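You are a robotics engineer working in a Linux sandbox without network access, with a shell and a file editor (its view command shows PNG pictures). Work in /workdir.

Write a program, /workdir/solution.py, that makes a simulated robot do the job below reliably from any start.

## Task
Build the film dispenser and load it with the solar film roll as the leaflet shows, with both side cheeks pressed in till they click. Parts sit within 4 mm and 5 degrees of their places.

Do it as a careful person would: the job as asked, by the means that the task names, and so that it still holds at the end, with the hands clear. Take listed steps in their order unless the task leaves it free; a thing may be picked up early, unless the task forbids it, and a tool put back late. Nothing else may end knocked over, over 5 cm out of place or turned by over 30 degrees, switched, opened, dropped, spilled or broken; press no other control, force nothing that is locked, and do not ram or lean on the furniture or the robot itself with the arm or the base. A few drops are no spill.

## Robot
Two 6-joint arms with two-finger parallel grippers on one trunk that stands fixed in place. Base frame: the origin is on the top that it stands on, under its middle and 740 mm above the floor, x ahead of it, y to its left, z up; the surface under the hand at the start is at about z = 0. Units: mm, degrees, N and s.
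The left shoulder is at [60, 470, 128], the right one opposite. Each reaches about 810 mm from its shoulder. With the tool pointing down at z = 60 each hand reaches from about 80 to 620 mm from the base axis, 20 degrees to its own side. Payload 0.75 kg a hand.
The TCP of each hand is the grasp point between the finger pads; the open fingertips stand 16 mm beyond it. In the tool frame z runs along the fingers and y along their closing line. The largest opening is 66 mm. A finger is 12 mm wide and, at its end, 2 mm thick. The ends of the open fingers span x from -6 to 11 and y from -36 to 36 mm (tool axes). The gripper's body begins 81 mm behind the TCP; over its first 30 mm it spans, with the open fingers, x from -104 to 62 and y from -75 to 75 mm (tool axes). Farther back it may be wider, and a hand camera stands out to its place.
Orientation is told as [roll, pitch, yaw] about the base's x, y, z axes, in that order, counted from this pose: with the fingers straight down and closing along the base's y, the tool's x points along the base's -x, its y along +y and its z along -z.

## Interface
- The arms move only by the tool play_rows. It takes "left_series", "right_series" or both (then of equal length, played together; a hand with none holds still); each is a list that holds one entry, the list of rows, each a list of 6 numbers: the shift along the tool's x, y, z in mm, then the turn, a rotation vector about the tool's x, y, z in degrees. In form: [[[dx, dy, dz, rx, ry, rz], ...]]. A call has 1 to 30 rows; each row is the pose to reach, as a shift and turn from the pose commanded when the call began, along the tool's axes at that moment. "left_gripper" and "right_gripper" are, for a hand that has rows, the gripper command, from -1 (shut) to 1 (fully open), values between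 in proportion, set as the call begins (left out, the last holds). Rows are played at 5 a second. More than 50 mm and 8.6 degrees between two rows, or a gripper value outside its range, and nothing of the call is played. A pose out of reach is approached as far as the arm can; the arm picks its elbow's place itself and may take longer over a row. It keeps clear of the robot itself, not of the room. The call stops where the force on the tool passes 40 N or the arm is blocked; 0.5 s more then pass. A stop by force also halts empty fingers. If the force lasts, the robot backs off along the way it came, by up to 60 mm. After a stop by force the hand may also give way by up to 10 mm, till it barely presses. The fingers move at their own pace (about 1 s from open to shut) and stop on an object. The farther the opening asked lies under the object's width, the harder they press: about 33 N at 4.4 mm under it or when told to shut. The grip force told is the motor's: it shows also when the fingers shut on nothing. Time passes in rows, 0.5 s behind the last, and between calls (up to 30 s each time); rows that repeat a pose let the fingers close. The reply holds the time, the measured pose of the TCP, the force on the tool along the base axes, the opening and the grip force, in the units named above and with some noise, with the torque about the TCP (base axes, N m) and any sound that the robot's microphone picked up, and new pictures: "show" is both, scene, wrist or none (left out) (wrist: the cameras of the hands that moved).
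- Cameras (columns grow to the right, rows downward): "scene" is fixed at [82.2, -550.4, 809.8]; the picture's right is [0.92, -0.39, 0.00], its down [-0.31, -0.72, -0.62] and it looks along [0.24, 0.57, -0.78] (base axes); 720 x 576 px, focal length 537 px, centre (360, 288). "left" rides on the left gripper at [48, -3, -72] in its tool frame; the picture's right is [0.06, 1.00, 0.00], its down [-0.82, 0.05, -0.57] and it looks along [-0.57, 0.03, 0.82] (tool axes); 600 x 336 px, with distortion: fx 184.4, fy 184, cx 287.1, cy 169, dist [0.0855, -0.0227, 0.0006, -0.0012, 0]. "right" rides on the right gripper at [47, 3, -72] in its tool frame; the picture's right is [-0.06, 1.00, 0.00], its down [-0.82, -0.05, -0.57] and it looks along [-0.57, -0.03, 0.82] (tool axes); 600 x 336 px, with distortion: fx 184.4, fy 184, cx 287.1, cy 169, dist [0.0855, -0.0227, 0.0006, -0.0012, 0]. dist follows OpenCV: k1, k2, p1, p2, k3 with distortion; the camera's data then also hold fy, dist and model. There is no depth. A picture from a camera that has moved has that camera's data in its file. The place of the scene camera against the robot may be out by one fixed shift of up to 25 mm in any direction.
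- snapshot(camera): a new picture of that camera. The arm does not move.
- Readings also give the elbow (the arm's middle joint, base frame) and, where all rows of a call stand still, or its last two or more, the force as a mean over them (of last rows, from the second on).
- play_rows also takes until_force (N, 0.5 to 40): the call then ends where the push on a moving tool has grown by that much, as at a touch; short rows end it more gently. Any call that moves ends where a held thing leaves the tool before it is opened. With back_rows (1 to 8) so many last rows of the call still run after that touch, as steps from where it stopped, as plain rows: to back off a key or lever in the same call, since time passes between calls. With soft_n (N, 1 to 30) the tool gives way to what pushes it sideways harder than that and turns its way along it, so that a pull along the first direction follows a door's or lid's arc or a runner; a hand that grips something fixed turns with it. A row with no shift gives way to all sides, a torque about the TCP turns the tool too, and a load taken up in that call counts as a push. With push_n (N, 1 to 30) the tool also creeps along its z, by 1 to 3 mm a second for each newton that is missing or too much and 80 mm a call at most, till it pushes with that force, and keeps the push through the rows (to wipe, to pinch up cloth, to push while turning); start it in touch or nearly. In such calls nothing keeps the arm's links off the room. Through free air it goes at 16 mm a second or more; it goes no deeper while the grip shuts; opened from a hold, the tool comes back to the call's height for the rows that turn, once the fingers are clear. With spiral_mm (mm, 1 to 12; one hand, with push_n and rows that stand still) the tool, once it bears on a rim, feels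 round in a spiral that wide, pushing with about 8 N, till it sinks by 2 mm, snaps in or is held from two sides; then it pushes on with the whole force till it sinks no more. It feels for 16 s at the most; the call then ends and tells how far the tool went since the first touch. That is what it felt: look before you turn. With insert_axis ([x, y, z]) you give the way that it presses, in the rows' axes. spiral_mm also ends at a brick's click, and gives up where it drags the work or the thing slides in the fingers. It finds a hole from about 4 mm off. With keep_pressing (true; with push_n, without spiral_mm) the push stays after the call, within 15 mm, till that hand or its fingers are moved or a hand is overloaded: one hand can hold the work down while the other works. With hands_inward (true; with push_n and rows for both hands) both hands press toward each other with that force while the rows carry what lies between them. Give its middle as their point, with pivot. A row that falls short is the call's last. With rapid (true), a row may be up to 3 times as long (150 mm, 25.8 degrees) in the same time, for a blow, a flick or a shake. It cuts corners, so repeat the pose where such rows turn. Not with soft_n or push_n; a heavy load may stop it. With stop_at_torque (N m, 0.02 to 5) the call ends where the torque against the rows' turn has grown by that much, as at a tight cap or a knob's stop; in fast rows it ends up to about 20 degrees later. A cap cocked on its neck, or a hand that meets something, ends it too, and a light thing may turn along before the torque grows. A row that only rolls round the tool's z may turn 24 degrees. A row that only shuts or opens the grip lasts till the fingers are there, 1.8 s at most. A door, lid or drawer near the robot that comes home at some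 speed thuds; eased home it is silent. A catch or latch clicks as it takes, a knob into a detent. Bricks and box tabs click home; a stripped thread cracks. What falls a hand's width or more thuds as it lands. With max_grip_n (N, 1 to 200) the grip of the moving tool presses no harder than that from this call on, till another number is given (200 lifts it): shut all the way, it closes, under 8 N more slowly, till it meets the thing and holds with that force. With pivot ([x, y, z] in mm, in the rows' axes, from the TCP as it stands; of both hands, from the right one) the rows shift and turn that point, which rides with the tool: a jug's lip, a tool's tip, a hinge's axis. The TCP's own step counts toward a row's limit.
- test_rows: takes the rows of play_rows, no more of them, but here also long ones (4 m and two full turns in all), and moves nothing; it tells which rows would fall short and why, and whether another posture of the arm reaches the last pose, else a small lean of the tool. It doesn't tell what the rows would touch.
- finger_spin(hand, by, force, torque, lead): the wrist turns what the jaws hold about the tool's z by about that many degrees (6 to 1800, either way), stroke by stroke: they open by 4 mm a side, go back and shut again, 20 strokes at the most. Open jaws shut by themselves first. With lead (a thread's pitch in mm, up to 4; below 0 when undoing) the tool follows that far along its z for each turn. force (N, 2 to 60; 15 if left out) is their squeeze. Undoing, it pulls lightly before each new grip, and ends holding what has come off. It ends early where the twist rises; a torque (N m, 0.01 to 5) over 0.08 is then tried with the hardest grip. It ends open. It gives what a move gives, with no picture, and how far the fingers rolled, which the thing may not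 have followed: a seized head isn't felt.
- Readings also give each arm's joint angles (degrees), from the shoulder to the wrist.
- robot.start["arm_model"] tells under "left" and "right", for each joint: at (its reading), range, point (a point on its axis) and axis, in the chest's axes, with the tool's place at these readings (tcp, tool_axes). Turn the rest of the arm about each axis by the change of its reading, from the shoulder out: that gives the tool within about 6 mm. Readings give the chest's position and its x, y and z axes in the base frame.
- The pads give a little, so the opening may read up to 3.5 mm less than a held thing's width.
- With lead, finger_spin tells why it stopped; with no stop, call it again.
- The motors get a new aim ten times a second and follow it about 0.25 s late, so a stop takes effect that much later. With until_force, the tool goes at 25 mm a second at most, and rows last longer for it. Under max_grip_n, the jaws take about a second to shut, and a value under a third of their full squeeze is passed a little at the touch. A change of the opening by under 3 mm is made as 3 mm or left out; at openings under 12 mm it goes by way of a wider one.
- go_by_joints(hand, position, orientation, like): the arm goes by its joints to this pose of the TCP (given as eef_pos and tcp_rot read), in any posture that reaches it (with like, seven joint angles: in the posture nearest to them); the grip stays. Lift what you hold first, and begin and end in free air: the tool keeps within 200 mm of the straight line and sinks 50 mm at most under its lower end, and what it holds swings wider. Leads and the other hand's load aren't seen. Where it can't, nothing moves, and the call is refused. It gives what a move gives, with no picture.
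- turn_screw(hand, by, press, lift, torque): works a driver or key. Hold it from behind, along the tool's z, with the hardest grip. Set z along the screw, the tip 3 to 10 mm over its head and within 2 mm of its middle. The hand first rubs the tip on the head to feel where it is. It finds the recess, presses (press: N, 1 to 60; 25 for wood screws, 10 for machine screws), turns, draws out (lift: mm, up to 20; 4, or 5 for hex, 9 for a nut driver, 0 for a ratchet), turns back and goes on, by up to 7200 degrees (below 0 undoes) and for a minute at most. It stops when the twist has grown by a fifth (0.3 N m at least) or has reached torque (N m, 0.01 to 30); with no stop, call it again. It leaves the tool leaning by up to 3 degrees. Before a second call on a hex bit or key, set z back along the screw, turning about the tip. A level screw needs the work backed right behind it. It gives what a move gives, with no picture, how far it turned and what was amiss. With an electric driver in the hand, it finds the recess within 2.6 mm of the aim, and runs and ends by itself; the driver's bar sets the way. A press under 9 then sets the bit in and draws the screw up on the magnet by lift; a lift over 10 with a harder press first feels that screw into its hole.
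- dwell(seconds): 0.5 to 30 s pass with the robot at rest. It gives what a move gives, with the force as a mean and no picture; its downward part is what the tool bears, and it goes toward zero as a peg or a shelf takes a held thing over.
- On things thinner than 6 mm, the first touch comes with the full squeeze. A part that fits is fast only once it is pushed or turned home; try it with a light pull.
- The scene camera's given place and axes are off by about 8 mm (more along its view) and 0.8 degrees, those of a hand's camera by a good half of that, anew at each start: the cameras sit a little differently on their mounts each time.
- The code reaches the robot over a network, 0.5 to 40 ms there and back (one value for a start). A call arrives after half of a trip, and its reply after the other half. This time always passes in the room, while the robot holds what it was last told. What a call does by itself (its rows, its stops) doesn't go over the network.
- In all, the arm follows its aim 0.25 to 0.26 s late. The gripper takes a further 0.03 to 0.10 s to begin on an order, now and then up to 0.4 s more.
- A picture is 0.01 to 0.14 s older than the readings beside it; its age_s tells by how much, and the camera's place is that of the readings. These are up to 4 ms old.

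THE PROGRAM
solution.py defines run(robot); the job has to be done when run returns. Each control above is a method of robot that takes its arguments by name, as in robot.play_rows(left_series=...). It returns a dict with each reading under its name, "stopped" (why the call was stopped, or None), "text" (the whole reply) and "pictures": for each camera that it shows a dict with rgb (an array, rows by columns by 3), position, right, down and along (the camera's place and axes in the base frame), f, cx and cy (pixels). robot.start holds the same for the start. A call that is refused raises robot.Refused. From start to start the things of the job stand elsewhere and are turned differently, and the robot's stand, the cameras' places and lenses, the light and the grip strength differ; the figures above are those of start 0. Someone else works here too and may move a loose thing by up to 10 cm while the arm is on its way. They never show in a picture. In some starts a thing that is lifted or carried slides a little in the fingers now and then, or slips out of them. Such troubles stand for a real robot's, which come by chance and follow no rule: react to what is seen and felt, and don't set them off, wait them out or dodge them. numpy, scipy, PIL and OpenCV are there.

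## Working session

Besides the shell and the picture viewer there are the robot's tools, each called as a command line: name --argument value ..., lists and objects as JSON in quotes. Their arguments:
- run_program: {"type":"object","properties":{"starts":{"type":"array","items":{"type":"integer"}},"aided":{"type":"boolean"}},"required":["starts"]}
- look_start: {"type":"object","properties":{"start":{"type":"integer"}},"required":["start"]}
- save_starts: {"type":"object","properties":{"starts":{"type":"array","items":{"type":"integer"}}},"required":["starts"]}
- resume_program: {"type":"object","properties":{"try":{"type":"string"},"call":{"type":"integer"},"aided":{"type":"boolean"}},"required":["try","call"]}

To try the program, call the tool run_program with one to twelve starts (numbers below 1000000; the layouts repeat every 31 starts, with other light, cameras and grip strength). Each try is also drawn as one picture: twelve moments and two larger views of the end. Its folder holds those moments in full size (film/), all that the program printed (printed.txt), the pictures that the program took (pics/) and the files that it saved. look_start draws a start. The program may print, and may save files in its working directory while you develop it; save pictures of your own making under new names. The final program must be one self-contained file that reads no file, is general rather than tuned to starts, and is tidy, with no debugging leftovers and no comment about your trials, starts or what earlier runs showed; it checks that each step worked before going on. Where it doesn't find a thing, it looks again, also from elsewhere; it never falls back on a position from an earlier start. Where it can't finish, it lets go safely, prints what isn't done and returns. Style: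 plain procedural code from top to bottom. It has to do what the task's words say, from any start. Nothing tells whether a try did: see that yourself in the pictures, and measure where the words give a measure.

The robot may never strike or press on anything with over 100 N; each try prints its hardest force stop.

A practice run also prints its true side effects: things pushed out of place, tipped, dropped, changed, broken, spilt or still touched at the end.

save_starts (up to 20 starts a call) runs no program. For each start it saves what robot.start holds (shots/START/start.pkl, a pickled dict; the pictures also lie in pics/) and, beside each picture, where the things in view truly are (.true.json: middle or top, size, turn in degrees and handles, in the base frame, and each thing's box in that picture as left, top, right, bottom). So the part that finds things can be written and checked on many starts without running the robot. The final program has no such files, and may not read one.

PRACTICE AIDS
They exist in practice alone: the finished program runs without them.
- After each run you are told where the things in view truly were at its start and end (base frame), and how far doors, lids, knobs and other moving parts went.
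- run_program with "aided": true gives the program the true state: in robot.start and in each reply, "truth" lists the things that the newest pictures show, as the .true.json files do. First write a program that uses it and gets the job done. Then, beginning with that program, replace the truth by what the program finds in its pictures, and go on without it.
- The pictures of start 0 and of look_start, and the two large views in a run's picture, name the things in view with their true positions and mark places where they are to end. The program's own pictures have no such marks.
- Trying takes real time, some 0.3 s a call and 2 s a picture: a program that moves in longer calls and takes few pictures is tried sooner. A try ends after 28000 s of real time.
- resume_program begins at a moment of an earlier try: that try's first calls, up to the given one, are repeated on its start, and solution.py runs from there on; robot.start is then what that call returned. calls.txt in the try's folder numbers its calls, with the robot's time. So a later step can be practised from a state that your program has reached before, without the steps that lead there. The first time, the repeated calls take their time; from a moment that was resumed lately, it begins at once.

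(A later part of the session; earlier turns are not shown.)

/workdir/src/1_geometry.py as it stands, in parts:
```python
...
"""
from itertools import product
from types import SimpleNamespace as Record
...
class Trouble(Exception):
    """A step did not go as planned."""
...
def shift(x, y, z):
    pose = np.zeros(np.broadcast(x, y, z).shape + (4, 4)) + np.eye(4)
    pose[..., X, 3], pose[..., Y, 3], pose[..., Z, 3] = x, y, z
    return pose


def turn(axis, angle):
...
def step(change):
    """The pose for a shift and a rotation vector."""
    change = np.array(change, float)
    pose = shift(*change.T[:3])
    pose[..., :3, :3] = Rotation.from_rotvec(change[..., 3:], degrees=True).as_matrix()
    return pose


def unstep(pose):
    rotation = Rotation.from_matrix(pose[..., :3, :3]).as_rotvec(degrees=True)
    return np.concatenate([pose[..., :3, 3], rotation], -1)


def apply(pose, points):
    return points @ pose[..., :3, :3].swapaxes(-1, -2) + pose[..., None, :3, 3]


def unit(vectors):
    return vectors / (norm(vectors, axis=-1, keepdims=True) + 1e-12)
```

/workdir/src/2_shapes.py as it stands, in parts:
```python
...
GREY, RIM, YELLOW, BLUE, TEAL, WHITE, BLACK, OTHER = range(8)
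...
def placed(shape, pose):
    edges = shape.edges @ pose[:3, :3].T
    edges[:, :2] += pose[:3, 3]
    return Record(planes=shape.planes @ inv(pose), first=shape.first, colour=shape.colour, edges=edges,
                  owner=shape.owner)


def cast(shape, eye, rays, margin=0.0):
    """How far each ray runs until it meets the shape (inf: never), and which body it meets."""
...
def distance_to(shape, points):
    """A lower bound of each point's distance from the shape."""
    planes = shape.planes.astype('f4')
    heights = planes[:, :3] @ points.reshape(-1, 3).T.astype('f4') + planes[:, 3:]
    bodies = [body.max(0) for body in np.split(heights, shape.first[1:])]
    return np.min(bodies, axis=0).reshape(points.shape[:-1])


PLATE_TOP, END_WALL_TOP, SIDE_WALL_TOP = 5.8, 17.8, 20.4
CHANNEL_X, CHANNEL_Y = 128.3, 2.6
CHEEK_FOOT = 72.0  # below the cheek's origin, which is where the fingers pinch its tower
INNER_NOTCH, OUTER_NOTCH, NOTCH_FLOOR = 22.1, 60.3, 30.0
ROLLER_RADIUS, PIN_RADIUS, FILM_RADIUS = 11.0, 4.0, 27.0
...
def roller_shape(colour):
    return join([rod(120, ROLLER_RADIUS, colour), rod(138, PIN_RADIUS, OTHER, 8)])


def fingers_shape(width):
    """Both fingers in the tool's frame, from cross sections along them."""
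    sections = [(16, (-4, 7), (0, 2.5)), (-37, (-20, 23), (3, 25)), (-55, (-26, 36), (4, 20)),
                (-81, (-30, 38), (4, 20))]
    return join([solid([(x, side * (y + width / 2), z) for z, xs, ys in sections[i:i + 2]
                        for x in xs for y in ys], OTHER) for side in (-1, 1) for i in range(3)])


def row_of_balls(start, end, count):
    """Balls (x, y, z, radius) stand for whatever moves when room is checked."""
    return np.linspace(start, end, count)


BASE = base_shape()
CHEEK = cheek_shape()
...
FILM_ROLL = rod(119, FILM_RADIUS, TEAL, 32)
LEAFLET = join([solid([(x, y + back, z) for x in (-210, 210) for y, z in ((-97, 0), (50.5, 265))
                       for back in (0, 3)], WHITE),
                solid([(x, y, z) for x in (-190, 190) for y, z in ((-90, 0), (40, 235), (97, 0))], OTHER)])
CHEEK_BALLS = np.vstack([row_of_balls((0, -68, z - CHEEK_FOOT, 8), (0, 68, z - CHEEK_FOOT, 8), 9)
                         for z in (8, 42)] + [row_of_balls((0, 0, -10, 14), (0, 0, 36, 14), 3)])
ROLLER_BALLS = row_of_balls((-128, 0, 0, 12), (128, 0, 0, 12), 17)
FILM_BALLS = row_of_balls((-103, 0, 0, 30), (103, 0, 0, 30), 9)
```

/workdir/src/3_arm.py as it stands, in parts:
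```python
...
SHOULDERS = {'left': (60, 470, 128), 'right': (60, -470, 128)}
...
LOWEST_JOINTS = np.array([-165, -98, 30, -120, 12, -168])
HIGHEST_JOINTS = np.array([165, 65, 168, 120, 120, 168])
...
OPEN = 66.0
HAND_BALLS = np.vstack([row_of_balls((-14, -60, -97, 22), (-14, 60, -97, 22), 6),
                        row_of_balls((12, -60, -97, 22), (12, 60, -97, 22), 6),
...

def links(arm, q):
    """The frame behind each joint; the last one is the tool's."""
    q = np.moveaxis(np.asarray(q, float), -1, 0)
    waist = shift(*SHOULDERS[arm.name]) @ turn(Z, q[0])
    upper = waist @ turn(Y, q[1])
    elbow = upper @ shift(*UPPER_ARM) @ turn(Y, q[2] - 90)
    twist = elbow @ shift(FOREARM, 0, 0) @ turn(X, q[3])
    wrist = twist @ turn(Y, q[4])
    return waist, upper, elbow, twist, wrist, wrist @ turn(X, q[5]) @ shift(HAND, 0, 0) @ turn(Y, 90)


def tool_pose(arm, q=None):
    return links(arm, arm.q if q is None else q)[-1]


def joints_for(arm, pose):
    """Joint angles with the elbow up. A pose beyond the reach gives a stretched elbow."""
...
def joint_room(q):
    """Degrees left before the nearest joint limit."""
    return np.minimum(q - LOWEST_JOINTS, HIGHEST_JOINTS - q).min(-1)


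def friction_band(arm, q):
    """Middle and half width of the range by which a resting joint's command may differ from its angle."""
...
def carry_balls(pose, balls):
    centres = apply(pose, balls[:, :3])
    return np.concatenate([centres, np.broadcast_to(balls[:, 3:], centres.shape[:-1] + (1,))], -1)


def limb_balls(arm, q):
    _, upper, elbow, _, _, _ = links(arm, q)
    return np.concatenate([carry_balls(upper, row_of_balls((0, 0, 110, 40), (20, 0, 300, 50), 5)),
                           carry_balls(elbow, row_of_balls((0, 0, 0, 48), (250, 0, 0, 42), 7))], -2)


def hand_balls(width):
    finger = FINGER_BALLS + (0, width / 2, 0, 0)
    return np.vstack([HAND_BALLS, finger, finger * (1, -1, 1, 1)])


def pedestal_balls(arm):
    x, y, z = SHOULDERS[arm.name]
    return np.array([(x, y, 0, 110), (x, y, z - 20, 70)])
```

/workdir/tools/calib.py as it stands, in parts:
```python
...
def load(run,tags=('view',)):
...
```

View /workdir/view/c.png

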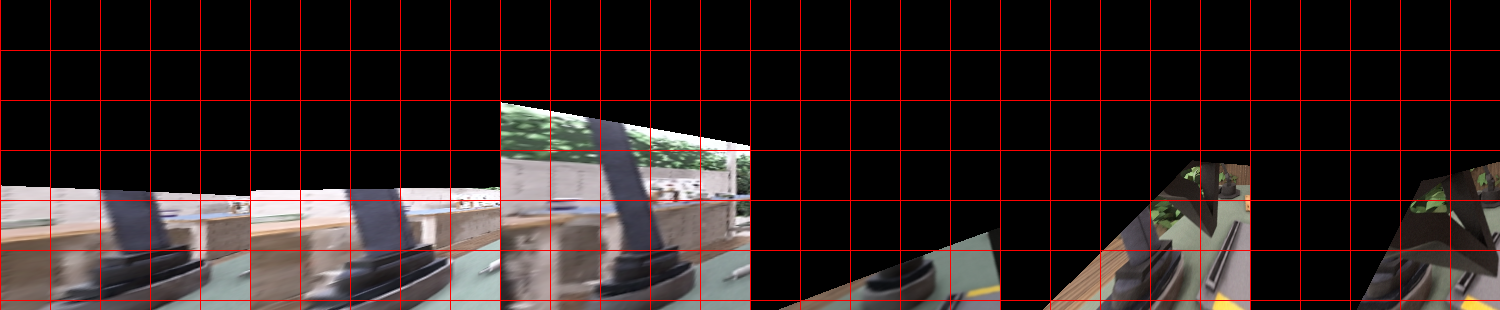

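```bash
cd /workdir/src; cat >> 3_arm.py <<'E'
def arm_balls(arm):
    return np.vstack([limb_balls(arm, arm.q), carry_balls(tool_pose(arm), hand_balls(arm.width))])


E
python3 - <<'E'
s=open('3_arm.py').read()
a=s.index('def pedestal_balls'); b=s.index('def arm_balls')
s=s[:a]+s[b:]
s=s.replace('''

def links(''','''TRUNK_BALLS = np.vstack([[(0, 0, 20, 64), (0, 0, 70, 52)], row_of_balls((0, 0, 110, 32), (-180, 0, 600, 32), 12),
                         *[[(x, y, 0, 112), (x, y, z - 20, 66)] for x, y, z in SHOULDERS.values()]])


def links(''',1)
open('3_arm.py','w').write(s)
E
cat > 4_vision.py <<'E'
# ---------------------------------------------------------------- pictures

PICTURE = np.array([600, 336])


def project(lens, points):
    x, y = np.moveaxis(points[..., :2] / np.maximum(points[..., 2:], 1e-3), -1, 0)
    k1, k2, p1, p2, k3 = lens.distortion
    square = np.minimum(x * x + y * y, 3.8)
    gain = 1 + square * (k1 + square * (k2 + square * k3))
    bent = [x * gain + 2 * p1 * x * y + p2 * (square + 2 * x * x),
            y * gain + 2 * p2 * x * y + p1 * (square + 2 * y * y)]
    return np.stack(bent, -1) * lens.focal + lens.centre


def rays_through(lens, pixels):
    rays = np.concatenate([(pixels - lens.centre) / lens.focal, np.ones_like(pixels[..., :1])], -1)
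    for _ in range(5):
        rays[..., :2] += 0.9 * (pixels - project(lens, rays)) / lens.focal
    return rays


def in_picture(pixels, border):
    return ((pixels > border) & (pixels < PICTURE - 1 - border)).all(-1)


def sample(image, pixels):
    return cv2.remap(image, pixels.astype('f4'), None, cv2.INTER_LINEAR, borderMode=cv2.BORDER_REPLICATE)


def log_colours(rgb):
    """Red over green, blue over green, and green itself, as logarithms."""
    red, green, blue = np.moveaxis(np.log(rgb + 8), -1, 0)
    return np.stack([red - green, blue - green, green], -1)


def table_tint(images):
    """The grey-green of the table as one camera renders it."""
    red, blue, level = log_colours(np.array(images)[:, ::2, ::2]).reshape(-1, 3).T
    lit = (level > 4.1) & (level < 5.5)
    counts = np.histogram2d(red[lit], blue[lit], bins=80, range=[(-0.5, 0.3), (-0.45, 0.35)])[0]
    counts = cv2.GaussianBlur(counts, (0, 0), 1.5)
    peaks = (counts == cv2.dilate(counts, np.ones((5, 5)))) & (counts > 0.04 * counts.max())
    tints = np.argwhere(peaks) * 0.01 - (0.495, 0.445)
    odds = np.log(counts[peaks]) - ((tints.sum(1) + 0.16) / 0.05) ** 2 / 2 - (np.ptp(tints, 1) / 0.25) ** 2 / 2
    near = lit & (norm(np.c_[red, blue] - tints[odds.argmax()], axis=1) < 0.035)
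    return np.median([red[near], blue[near]], axis=1)


def relative_colours(image, tint):
    """Log colours counted from the table's, which takes out colour cast and exposure."""
    colours = log_colours(image) - (*tint, 0)
    table = (norm(colours[..., :2], axis=-1) < 0.04) & (colours[..., 2] > 4.1)
    level = np.median(colours[table][:, 2]) if table.sum() > 3000 else 5.1
    return (colours - (0, 0, level)).astype('f4')


def likeness(colours, colour):
    """How well relative colours suit one of the things' colours, from 0 to 1."""
    def over(value, softness):
        return 0.5 + 0.5 * np.tanh(value / softness)

    red, blue, level = np.moveaxis(colours, -1, 0)
    if colour == YELLOW:
        return over(-blue - 0.1 - 0.8 * np.maximum(red, 0.15), 0.1)
    if colour == BLUE:
        return over(blue - 0.32, 0.07)
    if colour == TEAL:
        return over(0.03 - red, 0.05) * over(blue - 0.07, 0.03) * over(0.36 - blue, 0.05)
    if colour == BLACK:
        return over(-level - 0.55, 0.15) * over(0.33 - blue, 0.06) * over(red + 0.15, 0.06)
    neutral = (over(red + blue - 0.11, 0.05) * over(0.33 - blue, 0.06) * over(0.17 - red + blue, 0.06)
               * over(red + 0.06, 0.05))
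    return neutral * (over(level + 0.3, 0.25) if colour == WHITE else over(0.5 - level, 0.1))


def set_camera(view, errors):
    """Places a view's camera, given the arm's six joint errors and the six of the camera's mount."""
    view.in_tool = step(errors[6:]) @ view.mount
    view.camera = tool_pose(view.arm, view.reading + errors[:6]) @ view.in_tool
    return view.camera


def free_depth(view, scenery, rays):
    """How deep the camera sees along each ray, past its fingers, the robot and the other things."""
    depth = cast(view.fingers, view.in_tool[:3, 3], rays @ view.in_tool[:3, :3].T, view.arm.finger_margin)[0]
    eye, directions = view.camera[:3, 3], rays @ view.camera[:3, :3].T
    for shape in scenery:
        depth = np.minimum(depth, cast(shape, eye, directions, 1.5)[0])
    centres, radii = view.balls[:, :3] - eye, view.balls[:, 3] + 3
    along = unit(directions) @ centres.T
    hit = (along > 0) & ((centres ** 2).sum(1) - along ** 2 < radii ** 2)
    return np.minimum(depth, np.where(hit, along - radii, np.inf).min(1) / norm(rays, axis=1))


# ---------------------------------------------------------------- fitting a shape to its edges

VIEW_SPREAD = (0.8, 0.8, 0.8, 0.15, 0.15, 0.15, 0.3)  # of one view's pose, and of its outline's width


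def outline(view, shape, pose, scenery, gap=4):
    """Points on the edges of the shape that should show in the view, with outward normals."""
    seen_as = inv(view.camera) @ pose
    eye, rotation = inv(seen_as)[:3, 3], seen_as[:3, :3]
    faces = shape.edges[:, 2:]
    facing = ((eye - shape.edges[:, :1]) * faces).sum(2) > 0
    colours = shape.colour[shape.owner]
    skin = facing.all(1) & ((colours == RIM) | (colours == YELLOW)) & (faces.prod(1).sum(1) < 0.9)
    edges = np.flatnonzero(((facing.sum(1) == 1) | skin) & (colours != OTHER))
    ends = apply(seen_as, shape.edges[edges, :2])
    lengths = norm(ends[:, 1] - ends[:, 0], axis=1) * view.lens.focal[0] / ends[..., Z].mean(1).clip(60)
    counts = np.clip(lengths / gap, 1, 80).astype(int)
    edges = np.repeat(edges, counts)
    spans = shape.edges[edges, 1] - shape.edges[edges, 0]
    points = shape.edges[edges, 0] + spans * np.concatenate([(np.arange(n) + 0.5) / n for n in counts])[:, None]
    seen = apply(seen_as, points)
    pixels = project(view.lens, seen)
    keep = (seen[:, Z] > 15) & in_picture(pixels, 4)
    edges, spans, points, seen, pixels = edges[keep], spans[keep], points[keep], seen[keep], pixels[keep]
    normals = unit(project(view.lens, apply(seen_as, points + 0.2 * unit(spans))) - pixels)[:, ::-1] * (-1, 1)

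    def look_beside(offset):
        depth, body = cast(shape, eye, rays_through(view.lens, pixels + offset * normals) @ rotation)
        return depth, np.where(np.isfinite(depth), body, -1)

    (depth_a, body_a), (depth_b, body_b) = look_beside(-0.25), look_beside(0.25)
    owner, colour, colour_of = shape.owner[edges], colours[edges], np.r_[shape.colour, -1]
    normals[body_b == owner] *= -1
    beside = colour_of[np.where(body_b == owner, body_a, body_b)]
    keep = ((body_a == owner) | (body_b == owner)) & (np.minimum(depth_a, depth_b) > seen[:, Z] - 4)
    keep &= (beside != colour) & (colour_of[look_beside(2.5)[1]] != colour)
    keep &= ~((colour == GREY) & (beside >= 0)) & ~((colour == RIM) & (beside == YELLOW))
    for offset in (-2, 2):
        keep &= free_depth(view, scenery, rays_through(view.lens, pixels + offset * normals)) > seen[:, Z]
    moved = project(view.lens, apply(seen_as @ step(0.01 * np.eye(6)), points[keep]))
    slopes = ((moved - pixels[keep]) * normals[keep]).sum(2).T / 0.01
    return Record(points=points[keep], pixels=pixels[keep], normals=normals[keep], colour=colour[keep],
                  beside=beside[keep], slopes=slopes)


def match_edges(view, edge, reach):
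    """For each outline point: how far out along its normal the picture's edge lies, and how sure that is."""
    offsets = np.arange(-reach - 2.5, reach + 2.51, 0.5)
    pixels = edge.pixels[:, None] + edge.normals[:, None] * offsets[:, None]
    along = edge.normals[:, None, ::-1] * (-1, 1)
    rgb, colours = (np.mean([sample(image, pixels + k * along) for k in (-1, 0, 1)], 0)
                    for image in (view.image, view.colours))
    inner, outer = slice(1, -9), slice(9, -1)
    sure = np.zeros((len(pixels), len(offsets) - 10))
    for colour in np.unique(edge.colour):
        mine = edge.colour == colour
        like = likeness(colours[mine], colour)
        sure[mine] = like[:, inner] * (1 - like[:, outer])
        if colour == RIM:
            darker = np.clip((colours[mine, 2:-8, 2] - colours[mine, 8:-2, 2]) / 0.2, 0, 1)
            sure[mine] = np.where(edge.beside[mine, None] >= 0, like[:, inner] * darker, sure[mine])
    by_tint = (edge.colour == GREY) | ((edge.colour == RIM) & (edge.beside < 0))
    contrast = np.where(by_tint[:, None, None], (-0.5, 1, -0.5), unit(rgb[:, outer] - rgb[:, inner]))
    change = rgb[:, 2:] - rgb[:, :-2]
    before, here, after = ((change[:, 3 + k:k - 5] * contrast).sum(2) for k in range(3))
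    sure *= (here >= before) & (here > after) & (here > np.where(by_tint, 1, 2.5)[:, None])
    sure *= in_picture(pixels[:, 5:-5], 2)
    strength = np.sqrt(here.clip(0) / (here.clip(0) + 20))
    best = np.arange(len(pixels)), (sure * strength * np.exp(-0.5 * (offsets[5:-5] / reach) ** 2)).argmax(1)
    fraction = (before - after)[best] / np.minimum(before - 2 * here + after, -1e-6)[best]
    return offsets[5:-5][best[1]] + 0.25 * fraction.clip(-1, 1), sure[best]


def fit(views, shape, pose, spread, scenery, reaches=(10, 6, 4, 3), view_spread=VIEW_SPREAD):
    """Moves a shape, within about the given spread of a pose, onto the edges in the pictures."""
    prior = np.diag(np.r_[spread, np.tile(view_spread, len(views))] ** -2.0)
    state = np.zeros(len(prior))
    for reach in reaches:
        slopes, misses, sure = [np.zeros((0, len(state)))], [[]], [[]]
        for i, view in enumerate(views):
            own = np.arange(7) + 6 + 7 * i
            edge = outline(view, shape, pose @ step(state[:6]) @ step(state[own[:6]]), scenery)
            if len(edge.pixels):
                slope = np.zeros((len(edge.pixels), len(state)))
                slope[:, :6], slope[:, own[:6]], slope[:, own[6]] = edge.slopes, edge.slopes, 1
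                offsets, certainty = match_edges(view, edge, reach)
                slopes.append(slope)
                misses.append(offsets - state[own[6]] + slope @ state)
                sure.append(certainty)
        slopes, misses, sure = np.vstack(slopes), np.concatenate(misses), np.concatenate(sure)
        for scale in np.maximum(reach / np.array([1, 2, 4, 4]), 0.7):
            weights = (sure > 0.25) * sure / (1 + ((misses - slopes @ state) / scale) ** 2) ** 2
            covariance = inv(slopes.T @ (slopes * weights[:, None]) + prior)
            state = covariance @ slopes.T @ (weights * misses)
    good = (sure > 0.25) & (abs(misses - slopes @ state) < 1.2)
    return Record(pose=pose @ step(state[:6]), change=state[:6], covariance=covariance[:6, :6],
                  spread=np.sqrt(np.diag(covariance)[:6]), count=good.sum(), share=good.sum() / max(len(good), 1))


# ---------------------------------------------------------------- searching the table

CELL = 3.0
TABLE_GRID = np.stack(np.meshgrid(np.arange(-120, 780, CELL), np.arange(-780, 720, CELL)), -1)


def colour_map(views, colour, height):
    """The table from above at one height: +1 where the views show the colour, -1 where not, 0 if unseen."""
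    total, weight = 0, 0
    points = np.dstack([TABLE_GRID, np.full(TABLE_GRID.shape[:2], height)])
    for view in views:
        seen = apply(inv(view.camera), points)
        pixels = project(view.lens, seen)
        shows = (seen[..., Z] > 40) & in_picture(pixels, 2) & (sample(view.depth, pixels / 4) > seen[..., Z])
        sharpness = shows * (view.camera[Z, 3] - height) * 1e5 / norm(seen, axis=-1).clip(200) ** 3
        total += sharpness * (2 * sample(likeness(view.colours, colour), pixels) - 1)
        weight += sharpness
    return (total / (weight + 0.05)).astype('f4')


def pattern_kernel(patches, yaw):
    """Each patch is a weight and the ranges of |x| and y that it covers."""
    size = int(max(np.hypot(x[1], max(np.abs(y))) for _, x, y in patches) / CELL) + 1
    u, v = np.meshgrid(*[np.arange(-size, size + 1) * CELL] * 2)
    x, y = np.tensordot(turn(Z, -yaw)[:2, :2], [u, v], 1)
    covers = [(abs(x) >= xs[0]) & (abs(x) <= xs[1]) & (y >= ys[0]) & (y <= ys[1]) for _, xs, ys in patches]
    return sum(patch[0] * cover / cover.sum() for patch, cover in zip(patches, covers)).astype('f4')


def search(views, pattern, scenery, count):
    """The best few places, as poses on the table, for a pattern of colour patches at given heights."""
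    pixels = np.stack(np.meshgrid(*[np.arange(0.0, size, 4) for size in PICTURE]), -1)
    for view in views:
        depth = free_depth(view, scenery, rays_through(view.lens, pixels).reshape(-1, 3))
        view.depth = cv2.erode(depth.clip(0, 5000).reshape(pixels.shape[:2]).astype('f4'), np.ones((2, 2)))
    maps = [colour_map(views, colour, height) for colour, height, _ in pattern.layers]
    yaws = np.arange(0, pattern.period, 4)
    scores = np.array([sum(cv2.filter2D(image, -1, pattern_kernel(patches, yaw), borderType=cv2.BORDER_CONSTANT)
                           for image, (_, _, patches) in zip(maps, pattern.layers)) for yaw in yaws])
    best, places = scores.max(0), []
    while len(places) < count and best.max() > 0.2:
        row, column = np.unravel_index(best.argmax(), best.shape)
        pose = shift(*TABLE_GRID[row, column], 0) @ turn(Z, yaws[scores[:, row, column].argmax()])
        places.append(Record(pose=pose @ pattern.rest, score=best.max()))
        offsets = abs(apply(inv(pose)[np.ix_([0, 1, 3], [0, 1, 3])][None], 0) if False else
                      (TABLE_GRID - pose[:2, 3]) @ pose[:2, :2])
        best[(offsets < pattern.extent).all(-1)] = 0
    return places


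E
python3 - <<'E'
s=open('/workdir/src/4_vision.py').read()
s=s.replace('''        offsets = abs(apply(inv(pose)[np.ix_([0, 1, 3], [0, 1, 3])][None], 0) if False else
                      (TABLE_GRID - pose[:2, 3]) @ pose[:2, :2])
        best[(offsets < pattern.extent).all(-1)] = 0
''','''        best[(abs((TABLE_GRID - pose[:2, 3]) @ pose[:2, :2]) < pattern.extent).all(-1)] = 0
''')
open('/workdir/src/4_vision.py','w').write(s)
E
```

```text
(no output)
```

```bash
cd /workdir/src; python3 - <<'E'
s=open('3_arm.py').read()
s=s.replace('''    """Degrees left before the nearest joint limit."""
    return np.minimum(q - LOWEST_JOINTS, HIGHEST_JOINTS - q).min(-1)
''','''    """Degrees left before the nearest joint limit, or before the camera mount meets the forearm."""
    folded = np.interp(abs(q[..., 5]), (100, 140), (120, 98)) - q[..., 4]
    return np.minimum(np.minimum(q - LOWEST_JOINTS, HIGHEST_JOINTS - q).min(-1), folded)
''')
a=s.index('def limb_balls'); b=s.index('def hand_balls')
s=s[:a]+s[b:]
a=s.index('def arm_balls')
s=s[:a]+'''def arm_balls(arm):
    _, upper, elbow, _, _, tool = links(arm, arm.q)
    return np.vstack([carry_balls(upper, UPPER_ARM_BALLS), carry_balls(elbow, FOREARM_BALLS),
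                      carry_balls(tool, hand_balls(arm.width))])


'''
s=s.replace('HAND_BALLS = np','''UPPER_ARM_BALLS = row_of_balls((0, 0, 60, 42), (20, 0, 300, 50), 6)
FOREARM_BALLS = row_of_balls((0, 0, 0, 48), (250, 0, 0, 42), 7)
HAND_BALLS = np''',1)
open('3_arm.py','w').write(s)
E
cat > 5_motion.py <<'E'
# ---------------------------------------------------------------- moving

TUCKED = np.array([0, -12, 88, 0, 100, 0])  # hand high up and near its own shoulder
TRAVEL_FLOOR = 55  # racks and stands lie below this
TRAVEL_ROOM = 25


def read(world, reply):
    for arm in world.arms:
        roll, pitch, yaw = reply[arm.name + '_tcp_rot']
        pose = shift(*reply[arm.name + '_eef_pos']) @ turn(Z, yaw) @ turn(Y, pitch) @ turn(X, roll) @ turn(Y, 180)
        arm.reading = joints_for(arm, pose)
        arm.q = arm.reading + arm.errors[:6]
        arm.width = reply[arm.name + '_gripper_width']
        if arm.load:
            arm.load.pose = tool_pose(arm) @ arm.grip


def at_rest(arm):
    """The command under which the joints stay where they are."""
    return arm.reading + friction_band(arm, arm.q)[0]


def play(world, arm, aims, **options):
    """Commands a series of joint angles. Rows count from the last command, which arm.aim keeps."""
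    series = []
    for start, end in zip([arm.aim, *aims], aims):
        change = unstep(inv(tool_pose(arm, start)) @ tool_pose(arm, end))
        series += list(np.linspace(start, end, 2 + int(max(norm(change[:3]) / 45, norm(change[3:]) / 7.5)))[1:])
    for batch in np.array_split(series, 1 + len(series) // 23):
        rows = unstep(inv(tool_pose(arm, arm.aim)) @ tool_pose(arm, batch))
        try:
            reply = world.robot.play_rows(**{arm.name + '_series': [rows.tolist()]}, **options)
        except world.robot.Refused as refusal:
            raise Trouble(f'a move was refused: {refusal}')
        read(world, reply)
        arm.aim = batch[-1]
        if reply['stopped']:
            arm.aim = at_rest(arm)
            raise Trouble(f'the {arm.name} hand was stopped: {reply["stopped"]}')
    return reply


def follow(world, arm, path, touching=False):
    """Takes the joints along a path, leading them by as much as gravity and friction hold them back."""
    lead, aims = arm.aim - arm.reading, []
    for before, q in zip([arm.q, *path], path):
        middle, half = friction_band(arm, q)
        lead = np.clip(lead + 8 * (q - before), middle - half, middle + half)
        aims.append(q - arm.errors[:6] + lead)
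    reply = play(world, arm, aims + [aims[-1]] * 2 + [aims[-1] - lead + middle])
    if not touching:
        arm.aim = at_rest(arm)
    return reply


def straight_path(arm, start, end, pace):
    """Joint angles along a straight line of the tool, pace mm apart."""
    change = unstep(inv(start) @ end)
    count = 1 + int(max(norm(change[:3]) / pace, norm(change[3:]) / 4))
    return joints_for(arm, start @ step(np.linspace(0 * change, change, count + 1)[1:]))


def slide(world, arm, pose, pace=15, touching=False):
    path = straight_path(arm, tool_pose(arm), pose, pace)
    if joint_room(path).min() < min(-6, joint_room(arm.q) - 1):
        raise Trouble(f'the {arm.name} hand cannot reach there')
    return follow(world, arm, path, touching)


def settle(world, arm, pose, tolerance=0.6, pace=15):
    """Moves straight to a pose in free air and corrects what the soft joints leave."""
    for _ in range(4):
        slide(world, arm, pose, pace)
        miss = unstep(inv(pose) @ tool_pose(arm))
        if max(norm(miss[:3]), norm(miss[3:]) * 1.5) < tolerance:
            return


def set_fingers(world, arm, width):
    play(world, arm, [arm.aim] * 7, **{arm.name + '_gripper': min(width, OPEN) / (OPEN / 2) - 1})


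def other_arm(world, arm):
    return world.arms[arm is world.arms[0]]


def scenery(world, *skip):
    """The shapes of all things whose places are known."""
    return [placed(thing.shape, thing.pose) for thing in world.things
            if thing.pose is not None and not any(thing is left_out for left_out in skip)]


def clearance(world, arm, q, skip=None, width=None, floor=0, loaded=True, alone=False):
    """The smallest gap that the arm and its load leave, for each posture."""
    _, _, elbow, _, _, tool = links(arm, q)
    balls = hand_balls(arm.width if width is None else width)
    if arm.load and loaded:
        balls = np.vstack([balls, carry_balls(arm.grip, arm.load.kind.balls)])
    balls = np.concatenate([carry_balls(elbow, FOREARM_BALLS), carry_balls(tool, balls)], -2)
    centres = balls[..., :3]
    robot = TRUNK_BALLS if alone else np.vstack([TRUNK_BALLS, arm_balls(other_arm(world, arm))])
    squares = (centres ** 2).sum(-1)[..., None] + (robot[:, :3] ** 2).sum(1) - 2 * centres @ robot[:, :3].T
    gaps = np.minimum(centres[..., Z] - floor, (np.sqrt(squares) - robot[:, 3]).min(-1) - 10)
    for shape in scenery(world, skip, arm.load):
        gaps = np.minimum(gaps, distance_to(shape, centres))
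    return (gaps - balls[..., 3]).min(-1)


def joint_path(arm, corners):
    """Rows through a few postures, evenly paced, with a gentle start and end."""
    fine = np.vstack([np.linspace(a, b, 12) for a, b in zip(corners, corners[1:])])
    moves = unstep(inv(tool_pose(arm, fine[:-1])) @ tool_pose(arm, fine[1:]))
    rows = np.r_[0, np.cumsum(np.maximum(norm(moves[:, :3], axis=1) / 32, norm(moves[:, 3:], axis=1) / 6))]
    pace = np.ones(int(rows[-1]) + 3)
    pace[[0, -1]] = 0.3
    return np.array([np.interp(np.cumsum(pace) / pace.sum() * rows[-1], rows, angles) for angles in fine.T]).T


def route(world, arm, goal):
    """The shortest clear way to a posture, drawing the hand up and in as far as that needs."""
    ways = []
    for first, second, roll in product((0, 0.15, 0.35, 0.65, 1), (0, 0.15, 0.35, 0.65, 1), range(4)):
        corners = np.array([arm.q, arm.q, goal, goal])
        corners[1:3, 1:5] += np.array([[first], [second]]) * (TUCKED - corners[1:3])[:, 1:5]
        corners[1:3, 5] = ((arm.q[5], goal[5]), (arm.q[5], arm.q[5]), (goal[5], goal[5]), (0, 0))[roll]
        ways.append(corners)
    ways.sort(key=lambda corners: norm(np.diff(corners, axis=0) * (3, 3, 2, 1, 1, 1), axis=1).sum())
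    ends = np.array([arm.q, goal])
    needed = min(TRAVEL_ROOM, clearance(world, arm, ends).min() - 2)
    height = min(0, clearance(world, arm, ends, floor=TRAVEL_FLOOR).min() - needed - 2)
    for corners in ways:
        path = joint_path(arm, corners)
        if (joint_room(path).min() > min(0, joint_room(ends).min()) - 3
                and clearance(world, arm, path, floor=TRAVEL_FLOOR + height).min() > needed):
            return path
    return None


def travel(world, arm, goal):
    if abs(goal - arm.q).max() < 1.5:
        return
    path = route(world, arm, goal)
    if path is None:
        raise Trouble(f'the {arm.name} hand has no clear way')
    follow(world, arm, path)


def park(world, arm):
    travel(world, arm, TUCKED)


def look(world, arm):
    """Takes a picture with a hand at rest."""
    picture = play(world, arm, [arm.aim], show='wrist')['pictures'][arm.name]
    axes = np.linalg.svd(np.array([picture['right'], picture['down'], picture['along']], float).T)
    told = shift(*picture['position'])
    told[:3, :3] = axes[0] @ axes[2]
    arm.lens = Record(focal=np.array([picture['f'], picture['fy']]), distortion=picture['dist'],
                      centre=np.array([picture['cx'], picture['cy']]))
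    arm.mount = inv(tool_pose(arm, arm.reading)) @ told
    view = imagined_view(world, arm, arm.q)
    view.image = cv2.GaussianBlur(picture['rgb'].astype('f4'), (0, 0), 0.7)
    if arm.tint is not None:
        view.colours = relative_colours(view.image, arm.tint)
    return view


def imagined_view(world, arm, q):
    _, upper, _, _, _, _ = links(arm, q)
    balls = np.vstack([TRUNK_BALLS, carry_balls(upper, UPPER_ARM_BALLS), arm_balls(other_arm(world, arm))])
    view = Record(arm=arm, reading=q - arm.errors[:6], lens=arm.lens, mount=arm.mount, balls=balls,
                  fingers=fingers_shape(round(arm.width)))
    set_camera(view, arm.errors)
    return view


def look_at(world, arm, targets, earlier=(), nearest=170):
    """Takes a picture from where it tells most about the targets (things), unlike the earlier views."""
    count = 4000
    azimuth, tilt, roll, distance, raised = world.random.uniform(
        (0, 0, 0, nearest, 0), (360, 65, 360, nearest + 170, 26), (count, 5)).T
    cameras = (shift(*targets[0].pose[:3, 3]) @ turn(Z, azimuth) @ turn(Y, 180 - tilt) @ turn(Z, roll)
               @ shift(0, 0, -distance) @ turn(X, -raised))
    postures = joints_for(arm, cameras @ inv(step(arm.errors[6:]) @ arm.mount))
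    postures = postures[joint_room(postures) > 4][:500]
    postures = postures[clearance(world, arm, postures, floor=TRAVEL_FLOOR) > TRAVEL_ROOM + 5][:45]
    others = [scenery(world, *[thing for thing in world.things if thing is target]) for target in targets]
    worth = []
    for q in postures:
        view = imagined_view(world, arm, q)
        slopes = [outline(view, target.shape, target.pose, shapes, 8).slopes for target, shapes in zip(targets, others)]
        knowledge = sum(np.linalg.slogdet(slope.T @ slope + 0.3 * np.eye(6))[1] for slope in slopes)
        novelty = min([norm(view.reading - seen.reading) for seen in earlier if seen.arm is arm] + [120])
        worth.append(knowledge + 0.1 * novelty - 0.015 * norm(q - arm.q))
    for q in postures[np.argsort(worth)[::-1][:6]]:
        path = route(world, arm, q)
        if path is not None:
            follow(world, arm, path)
            return look(world, arm)
    return None


E
python3 - <<'E'
s=open('2_shapes.py').read()
s=s.replace('def fingers_shape(width):','@cache\ndef fingers_shape(width):'); open('2_shapes.py','w').write(s)
s=open('1_geometry.py').read()
s=s.replace('from itertools import product','from functools import cache\nfrom itertools import product'); open('1_geometry.py','w').write(s)
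E
cat > 6_survey.py <<'E'
# ---------------------------------------------------------------- what is to be found

def rod_pattern(colour, radius, height):
    flank = (radius + 7, radius + 20)
    return Record(period=180, extent=(150, radius + 14), rest=shift(0, 0, height), layers=[
        (colour, height, [(1, (0, 116), (3 - radius, radius - 3)), (-0.4, (0, 116), flank),
                          (-0.4, (0, 116), (-flank[1], -flank[0])), (-0.2, (126, 156), (-radius, radius))])])


BASE_PATTERN = Record(period=360, extent=(80, 60), rest=np.eye(4), layers=[
    (YELLOW, PLATE_TOP, [(0.5, (0, 108), (-89, -77)), (-0.3, (0, 108), (-66, -40)), (-0.2, (116, 146), (-89, -77))]),
    (GREY, PLATE_TOP, [(0.5, (0, 112), (-68, 86)), (-0.3, (0, 150), (99, 114)), (-0.2, (158, 173), (-90, 90))])])
LEAFLET_PATTERN = Record(period=360, extent=(150, 80), rest=np.eye(4), layers=[
    (WHITE, 0, [(0.4, (0, 205), (-92, -72)), (-0.4, (0, 205), (-122, -102))]),
    (WHITE, 90, [(0.6, (0, 205), (-60, -34)), (-0.6, (218, 260), (-60, -34))])])
STANDING_CHEEK_PATTERN = Record(period=180, extent=(90, 30), rest=turn(Z, 90) @ shift(0, 0, 9 + CHEEK_FOOT), layers=[
    (BLUE, 33, [(0.6, (0, 72), (-4, 4)), (-0.2, (0, 72), (14, 32)), (-0.2, (0, 72), (-32, -14)),
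                (-0.2, (84, 110), (-6, 6))]),
    (BLUE, 85, [(0.4, (0, 12), (-4, 4)), (-0.4, (24, 70), (-6, 6))])])


def roller_kind(name, colour):
    return Record(name=name, shape=roller_shape(colour), balls=ROLLER_BALLS, width=2 * ROLLER_RADIUS,
                  pattern=rod_pattern(colour, ROLLER_RADIUS, 15), spread=(12, 8, 6, 0.01, 2, 3), round=True)


SIDE_CHEEK = Record(name='side cheek', shape=CHEEK, balls=CHEEK_BALLS, width=27, pattern=STANDING_CHEEK_PATTERN,
                    spread=(8, 8, 3, 1, 2, 3), round=False)
CARRYING_ROLLER = roller_kind('carrying roller', WHITE)
GUIDE_ROLLER = roller_kind('guide roller', YELLOW)
BRAKE_ROLLER = roller_kind('brake roller', BLACK)
FILM = Record(name='film roll', shape=FILM_ROLL, balls=FILM_BALLS, width=2 * FILM_RADIUS,
              pattern=rod_pattern(TEAL, FILM_RADIUS, 31), spread=(12, 8, 6, 0.01, 2, 3), round=True)

PIN_HEIGHT = PLATE_TOP + NOTCH_FLOOR + PIN_RADIUS
FILM_HEIGHT = PIN_HEIGHT + np.sqrt((FILM_RADIUS + ROLLER_RADIUS) ** 2 - INNER_NOTCH ** 2)
STEPS = [(SIDE_CHEEK, shift(-CHANNEL_X, CHANNEL_Y, PLATE_TOP + CHEEK_FOOT)),
         (SIDE_CHEEK, shift(CHANNEL_X, CHANNEL_Y, PLATE_TOP + CHEEK_FOOT)),
         (CARRYING_ROLLER, shift(0, CHANNEL_Y + INNER_NOTCH, PIN_HEIGHT)),
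         (CARRYING_ROLLER, shift(0, CHANNEL_Y - INNER_NOTCH, PIN_HEIGHT)),
         (GUIDE_ROLLER, shift(0, CHANNEL_Y - OUTER_NOTCH, PIN_HEIGHT)),
         (FILM, shift(0, CHANNEL_Y, FILM_HEIGHT)),
         (BRAKE_ROLLER, shift(0, CHANNEL_Y, FILM_HEIGHT + FILM_RADIUS + ROLLER_RADIUS))]


def new_world(robot):
    arms = [Record(name=name, errors=np.zeros(12), load=None, tint=None, finger_margin=5) for name in SHOULDERS]
    base, leaflet = Record(shape=BASE, pose=None), Record(shape=LEAFLET, pose=None)
    parts = [Record(kind=kind, shape=kind.shape, pose=None, seat=None) for kind, _ in STEPS]
    world = Record(robot=robot, arms=arms, base=base, leaflet=leaflet, parts=parts, things=[base, leaflet, *parts],
                   random=np.random.default_rng(0))
    read(world, robot.start)
    for arm in arms:
        arm.aim = at_rest(arm)
    return world


# ---------------------------------------------------------------- survey and calibration

ERROR_SPREAD = np.array([1, 1, 1.5, 2.5, 2.5, 2.5, 4, 4, 4, 0.5, 0.5, 0.5])
SWEEP = [(-20, 330, 0), (20, 330, 0), (55, 330, 0), (70, 300, 80), (35, 400, -80)]  # azimuth, radius, roll


def sweep(world, arm):
    """Pictures of the arm's side of the table, from above everything that stands on it."""
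    side, views = np.sign(-SHOULDERS[arm.name][Y]), []
    for azimuth, radius, roll in SWEEP:
        pose = (shift(*SHOULDERS[arm.name][:2], 0) @ turn(Z, side * azimuth) @ shift(radius, 0, 310)
                @ turn(Y, 180) @ turn(Z, side * roll))
        travel(world, arm, joints_for(arm, pose))
        views.append(look(world, arm))
    if arm.tint is None:
        arm.tint = table_tint([view.image for view in views])
        for view in views:
            view.colours = relative_colours(view.image, arm.tint)
    return views


def sight_base(world, view, pose, reaches):
    """Where the base lies as this view alone sees it, or None."""
    found = fit([view], BASE, pose, (25, 25, 25, 5, 5, 6), [], reaches, (0.01,) * 6 + (0.3,))
    if found.share < 0.6 or found.count < 60:
        return None
    weights = inv(np.linalg.cholesky(found.covariance + np.diag(np.square(VIEW_SPREAD[:6]))))
    return Record(view=view, seen_as=inv(view.camera) @ found.pose, weights=weights, count=found.count)


def calibrate(world, sightings, views):
    """Finds the errors of both arms, and the base's place, that explain all sightings of the base."""
    def unpack(values):
        return dict(zip(SHOULDERS, values[:24].reshape(2, 12))), shift(*values[24:26], 0) @ turn(Z, values[26])

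    def misses(values):
        errors, base = unpack(values)
        seen = [sighting.weights @ unstep(inv(base) @ set_camera(sighting.view, errors[sighting.view.arm.name])
                                          @ sighting.seen_as) for sighting in sightings]
        return np.concatenate([values[:24] / np.tile(ERROR_SPREAD, 2), *seen])

    base = world.base.pose
    start = np.r_[world.arms[0].errors, world.arms[1].errors, base[:2, 3], np.degrees(np.arctan2(base[Y, X], base[X, X]))]
    solution = least_squares(misses, start, loss='cauchy', f_scale=3)
    errors, world.base.pose = unpack(solution.x)
    for arm in world.arms:
        arm.errors = errors[arm.name]
        arm.q = arm.reading + arm.errors[:6]
    for view in views:
        set_camera(view, view.arm.errors)
    return norm(solution.fun[24:].reshape(-1, 6), axis=1)


def first_sighting(world, views):
    for place in search(views, BASE_PATTERN, [], 3):
        sightings = [sight_base(world, view, place.pose, (16, 12, 8, 6, 4, 3)) for view in views]
        if any(sightings):
            world.base.pose = place.pose
            return max(filter(None, sightings), key=lambda sighting: sighting.count)
    raise Trouble('the base was not found')


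def locate(world, thing, views, pattern, shape, spread):
    """Searches the views for a thing, and keeps the place where its edges fit best."""
    others = scenery(world, thing)
    fits = [fit(views, shape, place.pose, spread, others, (12, 8, 5, 3)) for place in search(views, pattern, others, 3)]
    return max(fits, key=lambda found: found.count * found.share ** 2, default=None)


def survey(world):
    views, sightings = [], []
    for arm in world.arms:
        slide(world, arm, shift(0, 0, max(0, 300 - tool_pose(arm)[Z, 3])) @ tool_pose(arm), 30)
    park(world, world.arms[1])
    for arm in world.arms:
        own = sweep(world, arm)
        park(world, arm)
        views += own
        sightings.append(first_sighting(world, own))
        calibrate(world, sightings, views)
    sightings = list(filter(None, [sight_base(world, view, world.base.pose, (14, 10, 6, 4, 3)) for view in views]))
    print(calibrate(world, sightings, views).round(1))
    world.leaflet.pose = locate(world, world.leaflet, views, LEAFLET_PATTERN, LEAFLET, (20, 20, 1, 0.3, 0.3, 5)).pose
    for arm in world.arms:
        for _ in range(6):
            view = look_at(world, arm, [world.base], [sighting.view for sighting in sightings], 230)
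            if view:
                views.append(view)
                sightings += filter(None, [sight_base(world, view, world.base.pose, (12, 8, 6, 4, 3))])
                misses = calibrate(world, sightings, views)
        park(world, arm)
        arm.finger_margin = 1.5
    print(misses.round(1))
    return views


E
cat > dev.py <<'E'


# ================= DEV HARNESS (not part of the final program)
import pickle, time, traceback
np.set_printoptions(precision=2, suppress=True, linewidth=170)
LOG = []
class Spy:
    def __init__(self, robot): self.r = robot; self.start = robot.start; self.Refused = robot.Refused; LOG.append(('start', {}, robot.start, time.process_time()))
    def __getattr__(self, name):
        f = getattr(self.r, name)
        def call(**kw):
            reply = f(**kw); LOG.append((name, kw, reply, time.process_time())); return reply
        return call
_run = run
def run(robot):
    t = time.process_time()
    try: _run(Spy(robot))
    except Exception: print(traceback.format_exc())
    finally:
        print('calls', len(LOG), 'pictures', sum(len(x[2].get('pictures', {})) for x in LOG), 'cpu', round(time.process_time() - t), 'time', LOG[-1][2].get('time'))
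        pickle.dump(LOG, open('log.pkl', 'wb'))
E
cat > 9_run.py <<'E'
def run(robot):
    world = new_world(robot)
    views = survey(world)
    print('base', unstep(world.base.pose), 'leaflet', unstep(world.leaflet.pose))
    for arm in world.arms: print(arm.errors)
E
cat > ../build.sh <<'E'
#!/bin/sh
cd /workdir/src; cat [1-9]_*.py > ../sol.py
if [ "$1" = final ]; then cp ../sol.py ../solution.py; else cat ../sol.py dev.py $1 > ../solution.py; fi
cd ..; python3 -c "import solution"
E
chmod +x ../build.sh; ../build.sh; cd ..; python3 - <<'E'
from sol import *
a=Record(name='right'); print(tool_pose(a,TUCKED).round(2), joints_for(a,tool_pose(a,np.array([20,30,60,10,70,-100.]))))
for az,r,roll in SWEEP: q=joints_for(a,shift(60,-470,0)@turn(Z,az)@shift(r,0,310)@turn(Y,180)@turn(Z,roll)); print(q.round(),joint_room(q))
E
```

```text
[[-1.0000e+00  0.0000e+00  7.0000e-02  3.6133e+02]
 [ 0.0000e+00  1.0000e+00  0.0000e+00 -4.7000e+02]
 [-7.0000e-02  0.0000e+00 -1.0000e+00  3.0728e+02]
 [ 0.0000e+00  0.0000e+00  0.0000e+00  1.0000e+00]] [  20.   30.   60.   10.   70. -100.]
[-20.  -4.  79.  -0. 105.   0.] 14.842311834518753
[ 20.  -4.  79.   0. 105.  -0.] 14.842311834518753
[ 55.  -4.  79.   0. 105.  -0.] 14.842311834518753
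[ 70.  -9.  85.   0. 105.  80.] 15.341995063698008
[ 35.  11.  60.  -0. 109. -80.] 10.746750895472573
```

run_program --starts '[0,1,23]'

```text
start 0: the program ran to its end; ended at 187 s after 64 calls; force stops 0; side effects: none; picture: runs/009_start0/film.png
truly, at the start (base frame, mm): dispenser base middle [275.0, -67.0, 12.0], turned 173.0 degrees; carrying roller middle [218.0, 287.0, 11.0], turned -92.0 degrees; guide roller middle [313.0, 300.0, 20.0], turned -90.0 degrees; brake roller middle [368.0, 300.0, 20.0], turned -90.0 degrees; carrying roller middle [423.0, 300.0, 20.0], turned -90.0 degrees; solar film roll middle [178.0, -311.0, 34.0], turned 160.0 degrees; side cheek middle [405.0, -275.0, 69.0], turned -90.0 degrees; side cheek middle [405.0, -345.0, 69.0], turned -90.0 degrees; dispenser leaflet middle [597.0, -6.0, 133.0], turned -85.0 degrees
truly, at the end (base frame, mm): dispenser base middle [275.0, -67.0, 12.0], turned 173.0 degrees; carrying roller middle [218.0, 287.0, 11.0], turned -92.0 degrees; guide roller middle [313.0, 300.0, 20.0], turned -90.0 degrees; brake roller middle [368.0, 300.0, 20.0], turned -90.0 degrees; carrying roller middle [423.0, 300.0, 20.0], turned -90.0 degrees; solar film roll middle [178.0, -311.0, 34.0], turned 160.0 degrees; side cheek middle [405.0, -275.0, 69.0], turned -90.0 degrees; side cheek middle [405.0, -345.0, 69.0], turned -90.0 degrees; roller wax tub middle [650.0, 530.0, 45.0], turned -72.0 degrees; core plug box middle [660.0, -540.0, 26.0], turned -99.0 degrees
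[0.6 0.9 0.8 0.6 0.5 0.3 0.2]
[1.2 1.3 1.6 1.2 1.1 0.9 1.  1.5 1.6 1.9 1.8 0.7 1.  1.  1.9 1.6 2.  0.9 1.8]
base [271.77 -65.66   0.     0.     0.   173.63] leaflet [595.67  -0.44  -0.54  -0.52   0.2  -84.12]
[ 0.68  0.56 -0.15  0.6   3.16  3.87  1.89  0.92 -7.63 -0.02  0.22  0.12]
[ 1.59  0.53 -0.25 -2.9  -0.35 -4.03  3.    4.09  4.07  0.37  0.09 -0.13]
calls 65 pictures 25 cpu 23 time 187.2

start 1: the program ran to its end; ended at 209 s after 68 calls; force stops 0; side effects: none; picture: runs/009_start1/film.png
truly, at the start (base frame, mm): dispenser base middle [369.0, -68.0, 12.0], turned -86.0 degrees; carrying roller middle [151.0, 168.0, 11.0], turned -116.0 degrees; guide roller middle [363.0, 250.0, 20.0], turned -90.0 degrees; brake roller middle [418.0, 250.0, 20.0], turned -90.0 degrees; carrying roller middle [581.0, 291.0, 11.0], turned -104.0 degrees; solar film roll middle [295.0, -380.0, 36.0], turned -90.0 degrees; side cheek middle [455.0, -325.0, 69.0], turned -90.0 degrees; side cheek middle [455.0, -395.0, 69.0], turned -90.0 degrees; dispenser leaflet middle [667.0, -77.0, 133.0], turned -88.0 degrees
truly, at the end (base frame, mm): dispenser base middle [369.0, -68.0, 12.0], turned -86.0 degrees; carrying roller middle [151.0, 168.0, 11.0], turned -116.0 degrees; guide roller middle [363.0, 250.0, 20.0], turned -90.0 degrees; brake roller middle [418.0, 250.0, 20.0], turned -90.0 degrees; carrying roller middle [581.0, 291.0, 11.0], turned -104.0 degrees; solar film roll middle [295.0, -380.0, 36.0], turned -90.0 degrees; side cheek middle [455.0, -325.0, 69.0], turned -90.0 degrees; side cheek middle [455.0, -395.0, 69.0], turned -90.0 degrees; roller wax tub middle [700.0, 480.0, 45.0], turned -72.0 degrees
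[1.7 0.4 0.7 1.7 1.9 0.8 1.2 0.5]
[2.  1.1 1.5 1.9 2.  1.3 1.4 0.8 1.9 1.9 2.4 2.  1.6 1.5 1.2 1.2 1.8 1.5 0.8 1.8]
base [372.1  -64.94   0.     0.     0.   -85.88] leaflet [672.85 -72.23  -0.41  -0.32   0.07 -88.08]
[-0.27  0.51 -0.78  2.4   1.62  2.57 -5.39  1.46  5.   -0.48 -0.32  0.09]
[ 0.63 -0.03  0.7  -0.73 -2.8   1.83 -1.95 -0.57  6.37 -0.05 -0.75  0.07]
calls 69 pictures 25 cpu 23 time 208.8

start 23: the program ran to its end; ended at 160 s after 55 calls; force stops 0; side effects: fd cheek0 is still touched; picture: runs/009_start23/film.png
truly, at the start (base frame, mm): dispenser base middle [308.0, 116.0, 12.0], turned -85.0 degrees; carrying roller middle [12.0, 200.0, 11.0], turned -40.0 degrees; guide roller middle [263.0, 450.0, 20.0], turned -90.0 degrees; brake roller middle [318.0, 450.0, 20.0], turned -90.0 degrees; carrying roller middle [487.0, 508.0, 11.0], turned 95.0 degrees; solar film roll middle [195.0, -180.0, 36.0], turned -90.0 degrees; side cheek middle [355.0, -125.0, 69.0], turned -90.0 degrees; side cheek middle [355.0, -195.0, 69.0], turned -90.0 degrees; core plug box middle [610.0, -390.0, 26.0], turned -99.0 degrees; dispenser leaflet middle [557.0, 139.0, 133.0], turned -91.0 degrees; roller wax tub middle [600.0, 680.0, 45.0], turned -72.0 degrees
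truly, at the end (base frame, mm): dispenser base middle [308.0, 116.0, 12.0], turned -85.0 degrees; carrying roller middle [12.0, 200.0, 11.0], turned -40.0 degrees; guide roller middle [263.0, 450.0, 20.0], turned -90.0 degrees; brake roller middle [318.0, 450.0, 20.0], turned -90.0 degrees; carrying roller middle [487.0, 508.0, 11.0], turned 95.0 degrees; solar film roll middle [195.0, -180.0, 36.0], turned -90.0 degrees; side cheek middle [353.0, -135.0, 72.0], turned -90.0 degrees; side cheek middle [355.0, -195.0, 69.0], turned -90.0 degrees; dispenser leaflet middle [557.0, 139.0, 133.0], turned -91.0 degrees; roller wax tub middle [600.0, 680.0, 45.0], turned -72.0 degrees; core plug box middle [610.0, -390.0, 26.0], turned -99.0 degrees
[1.5 0.7 0.8 0.8 1.5 0.5 0.7]
Traceback (most recent call last):
  File "solution.py", line 910, in run
    try: _run(Spy(robot))
         ~~~~^^^^^^^^^^^^
  File "solution.py", line 891, in run
    views = survey(world)
  File "solution.py", line 878, in survey
    view = look_at(world, arm, [world.base], [sighting.view for sighting in sightings], 230)
  File "solution.py", line 731, in look_at
    follow(world, arm, path)
    ~~~~~~^^^^^^^^^^^^^^^^^^
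  File "solution.py", line 583, in follow
    reply = play(world, arm, aims + [aims[-1]] * 2 + [aims[-1] - lead + middle])
  File "solution.py", line 572, in play
    raise Trouble(f'the {arm.name} hand was stopped: {reply["stopped"]}')
<run_path>.Trouble: the right hand was stopped: stopped in row 5 (right hand): the arm was blocked (hand on something outside); the commanded pose is now the measured one

calls 56 pictures 21 cpu 19 time 160.3
```

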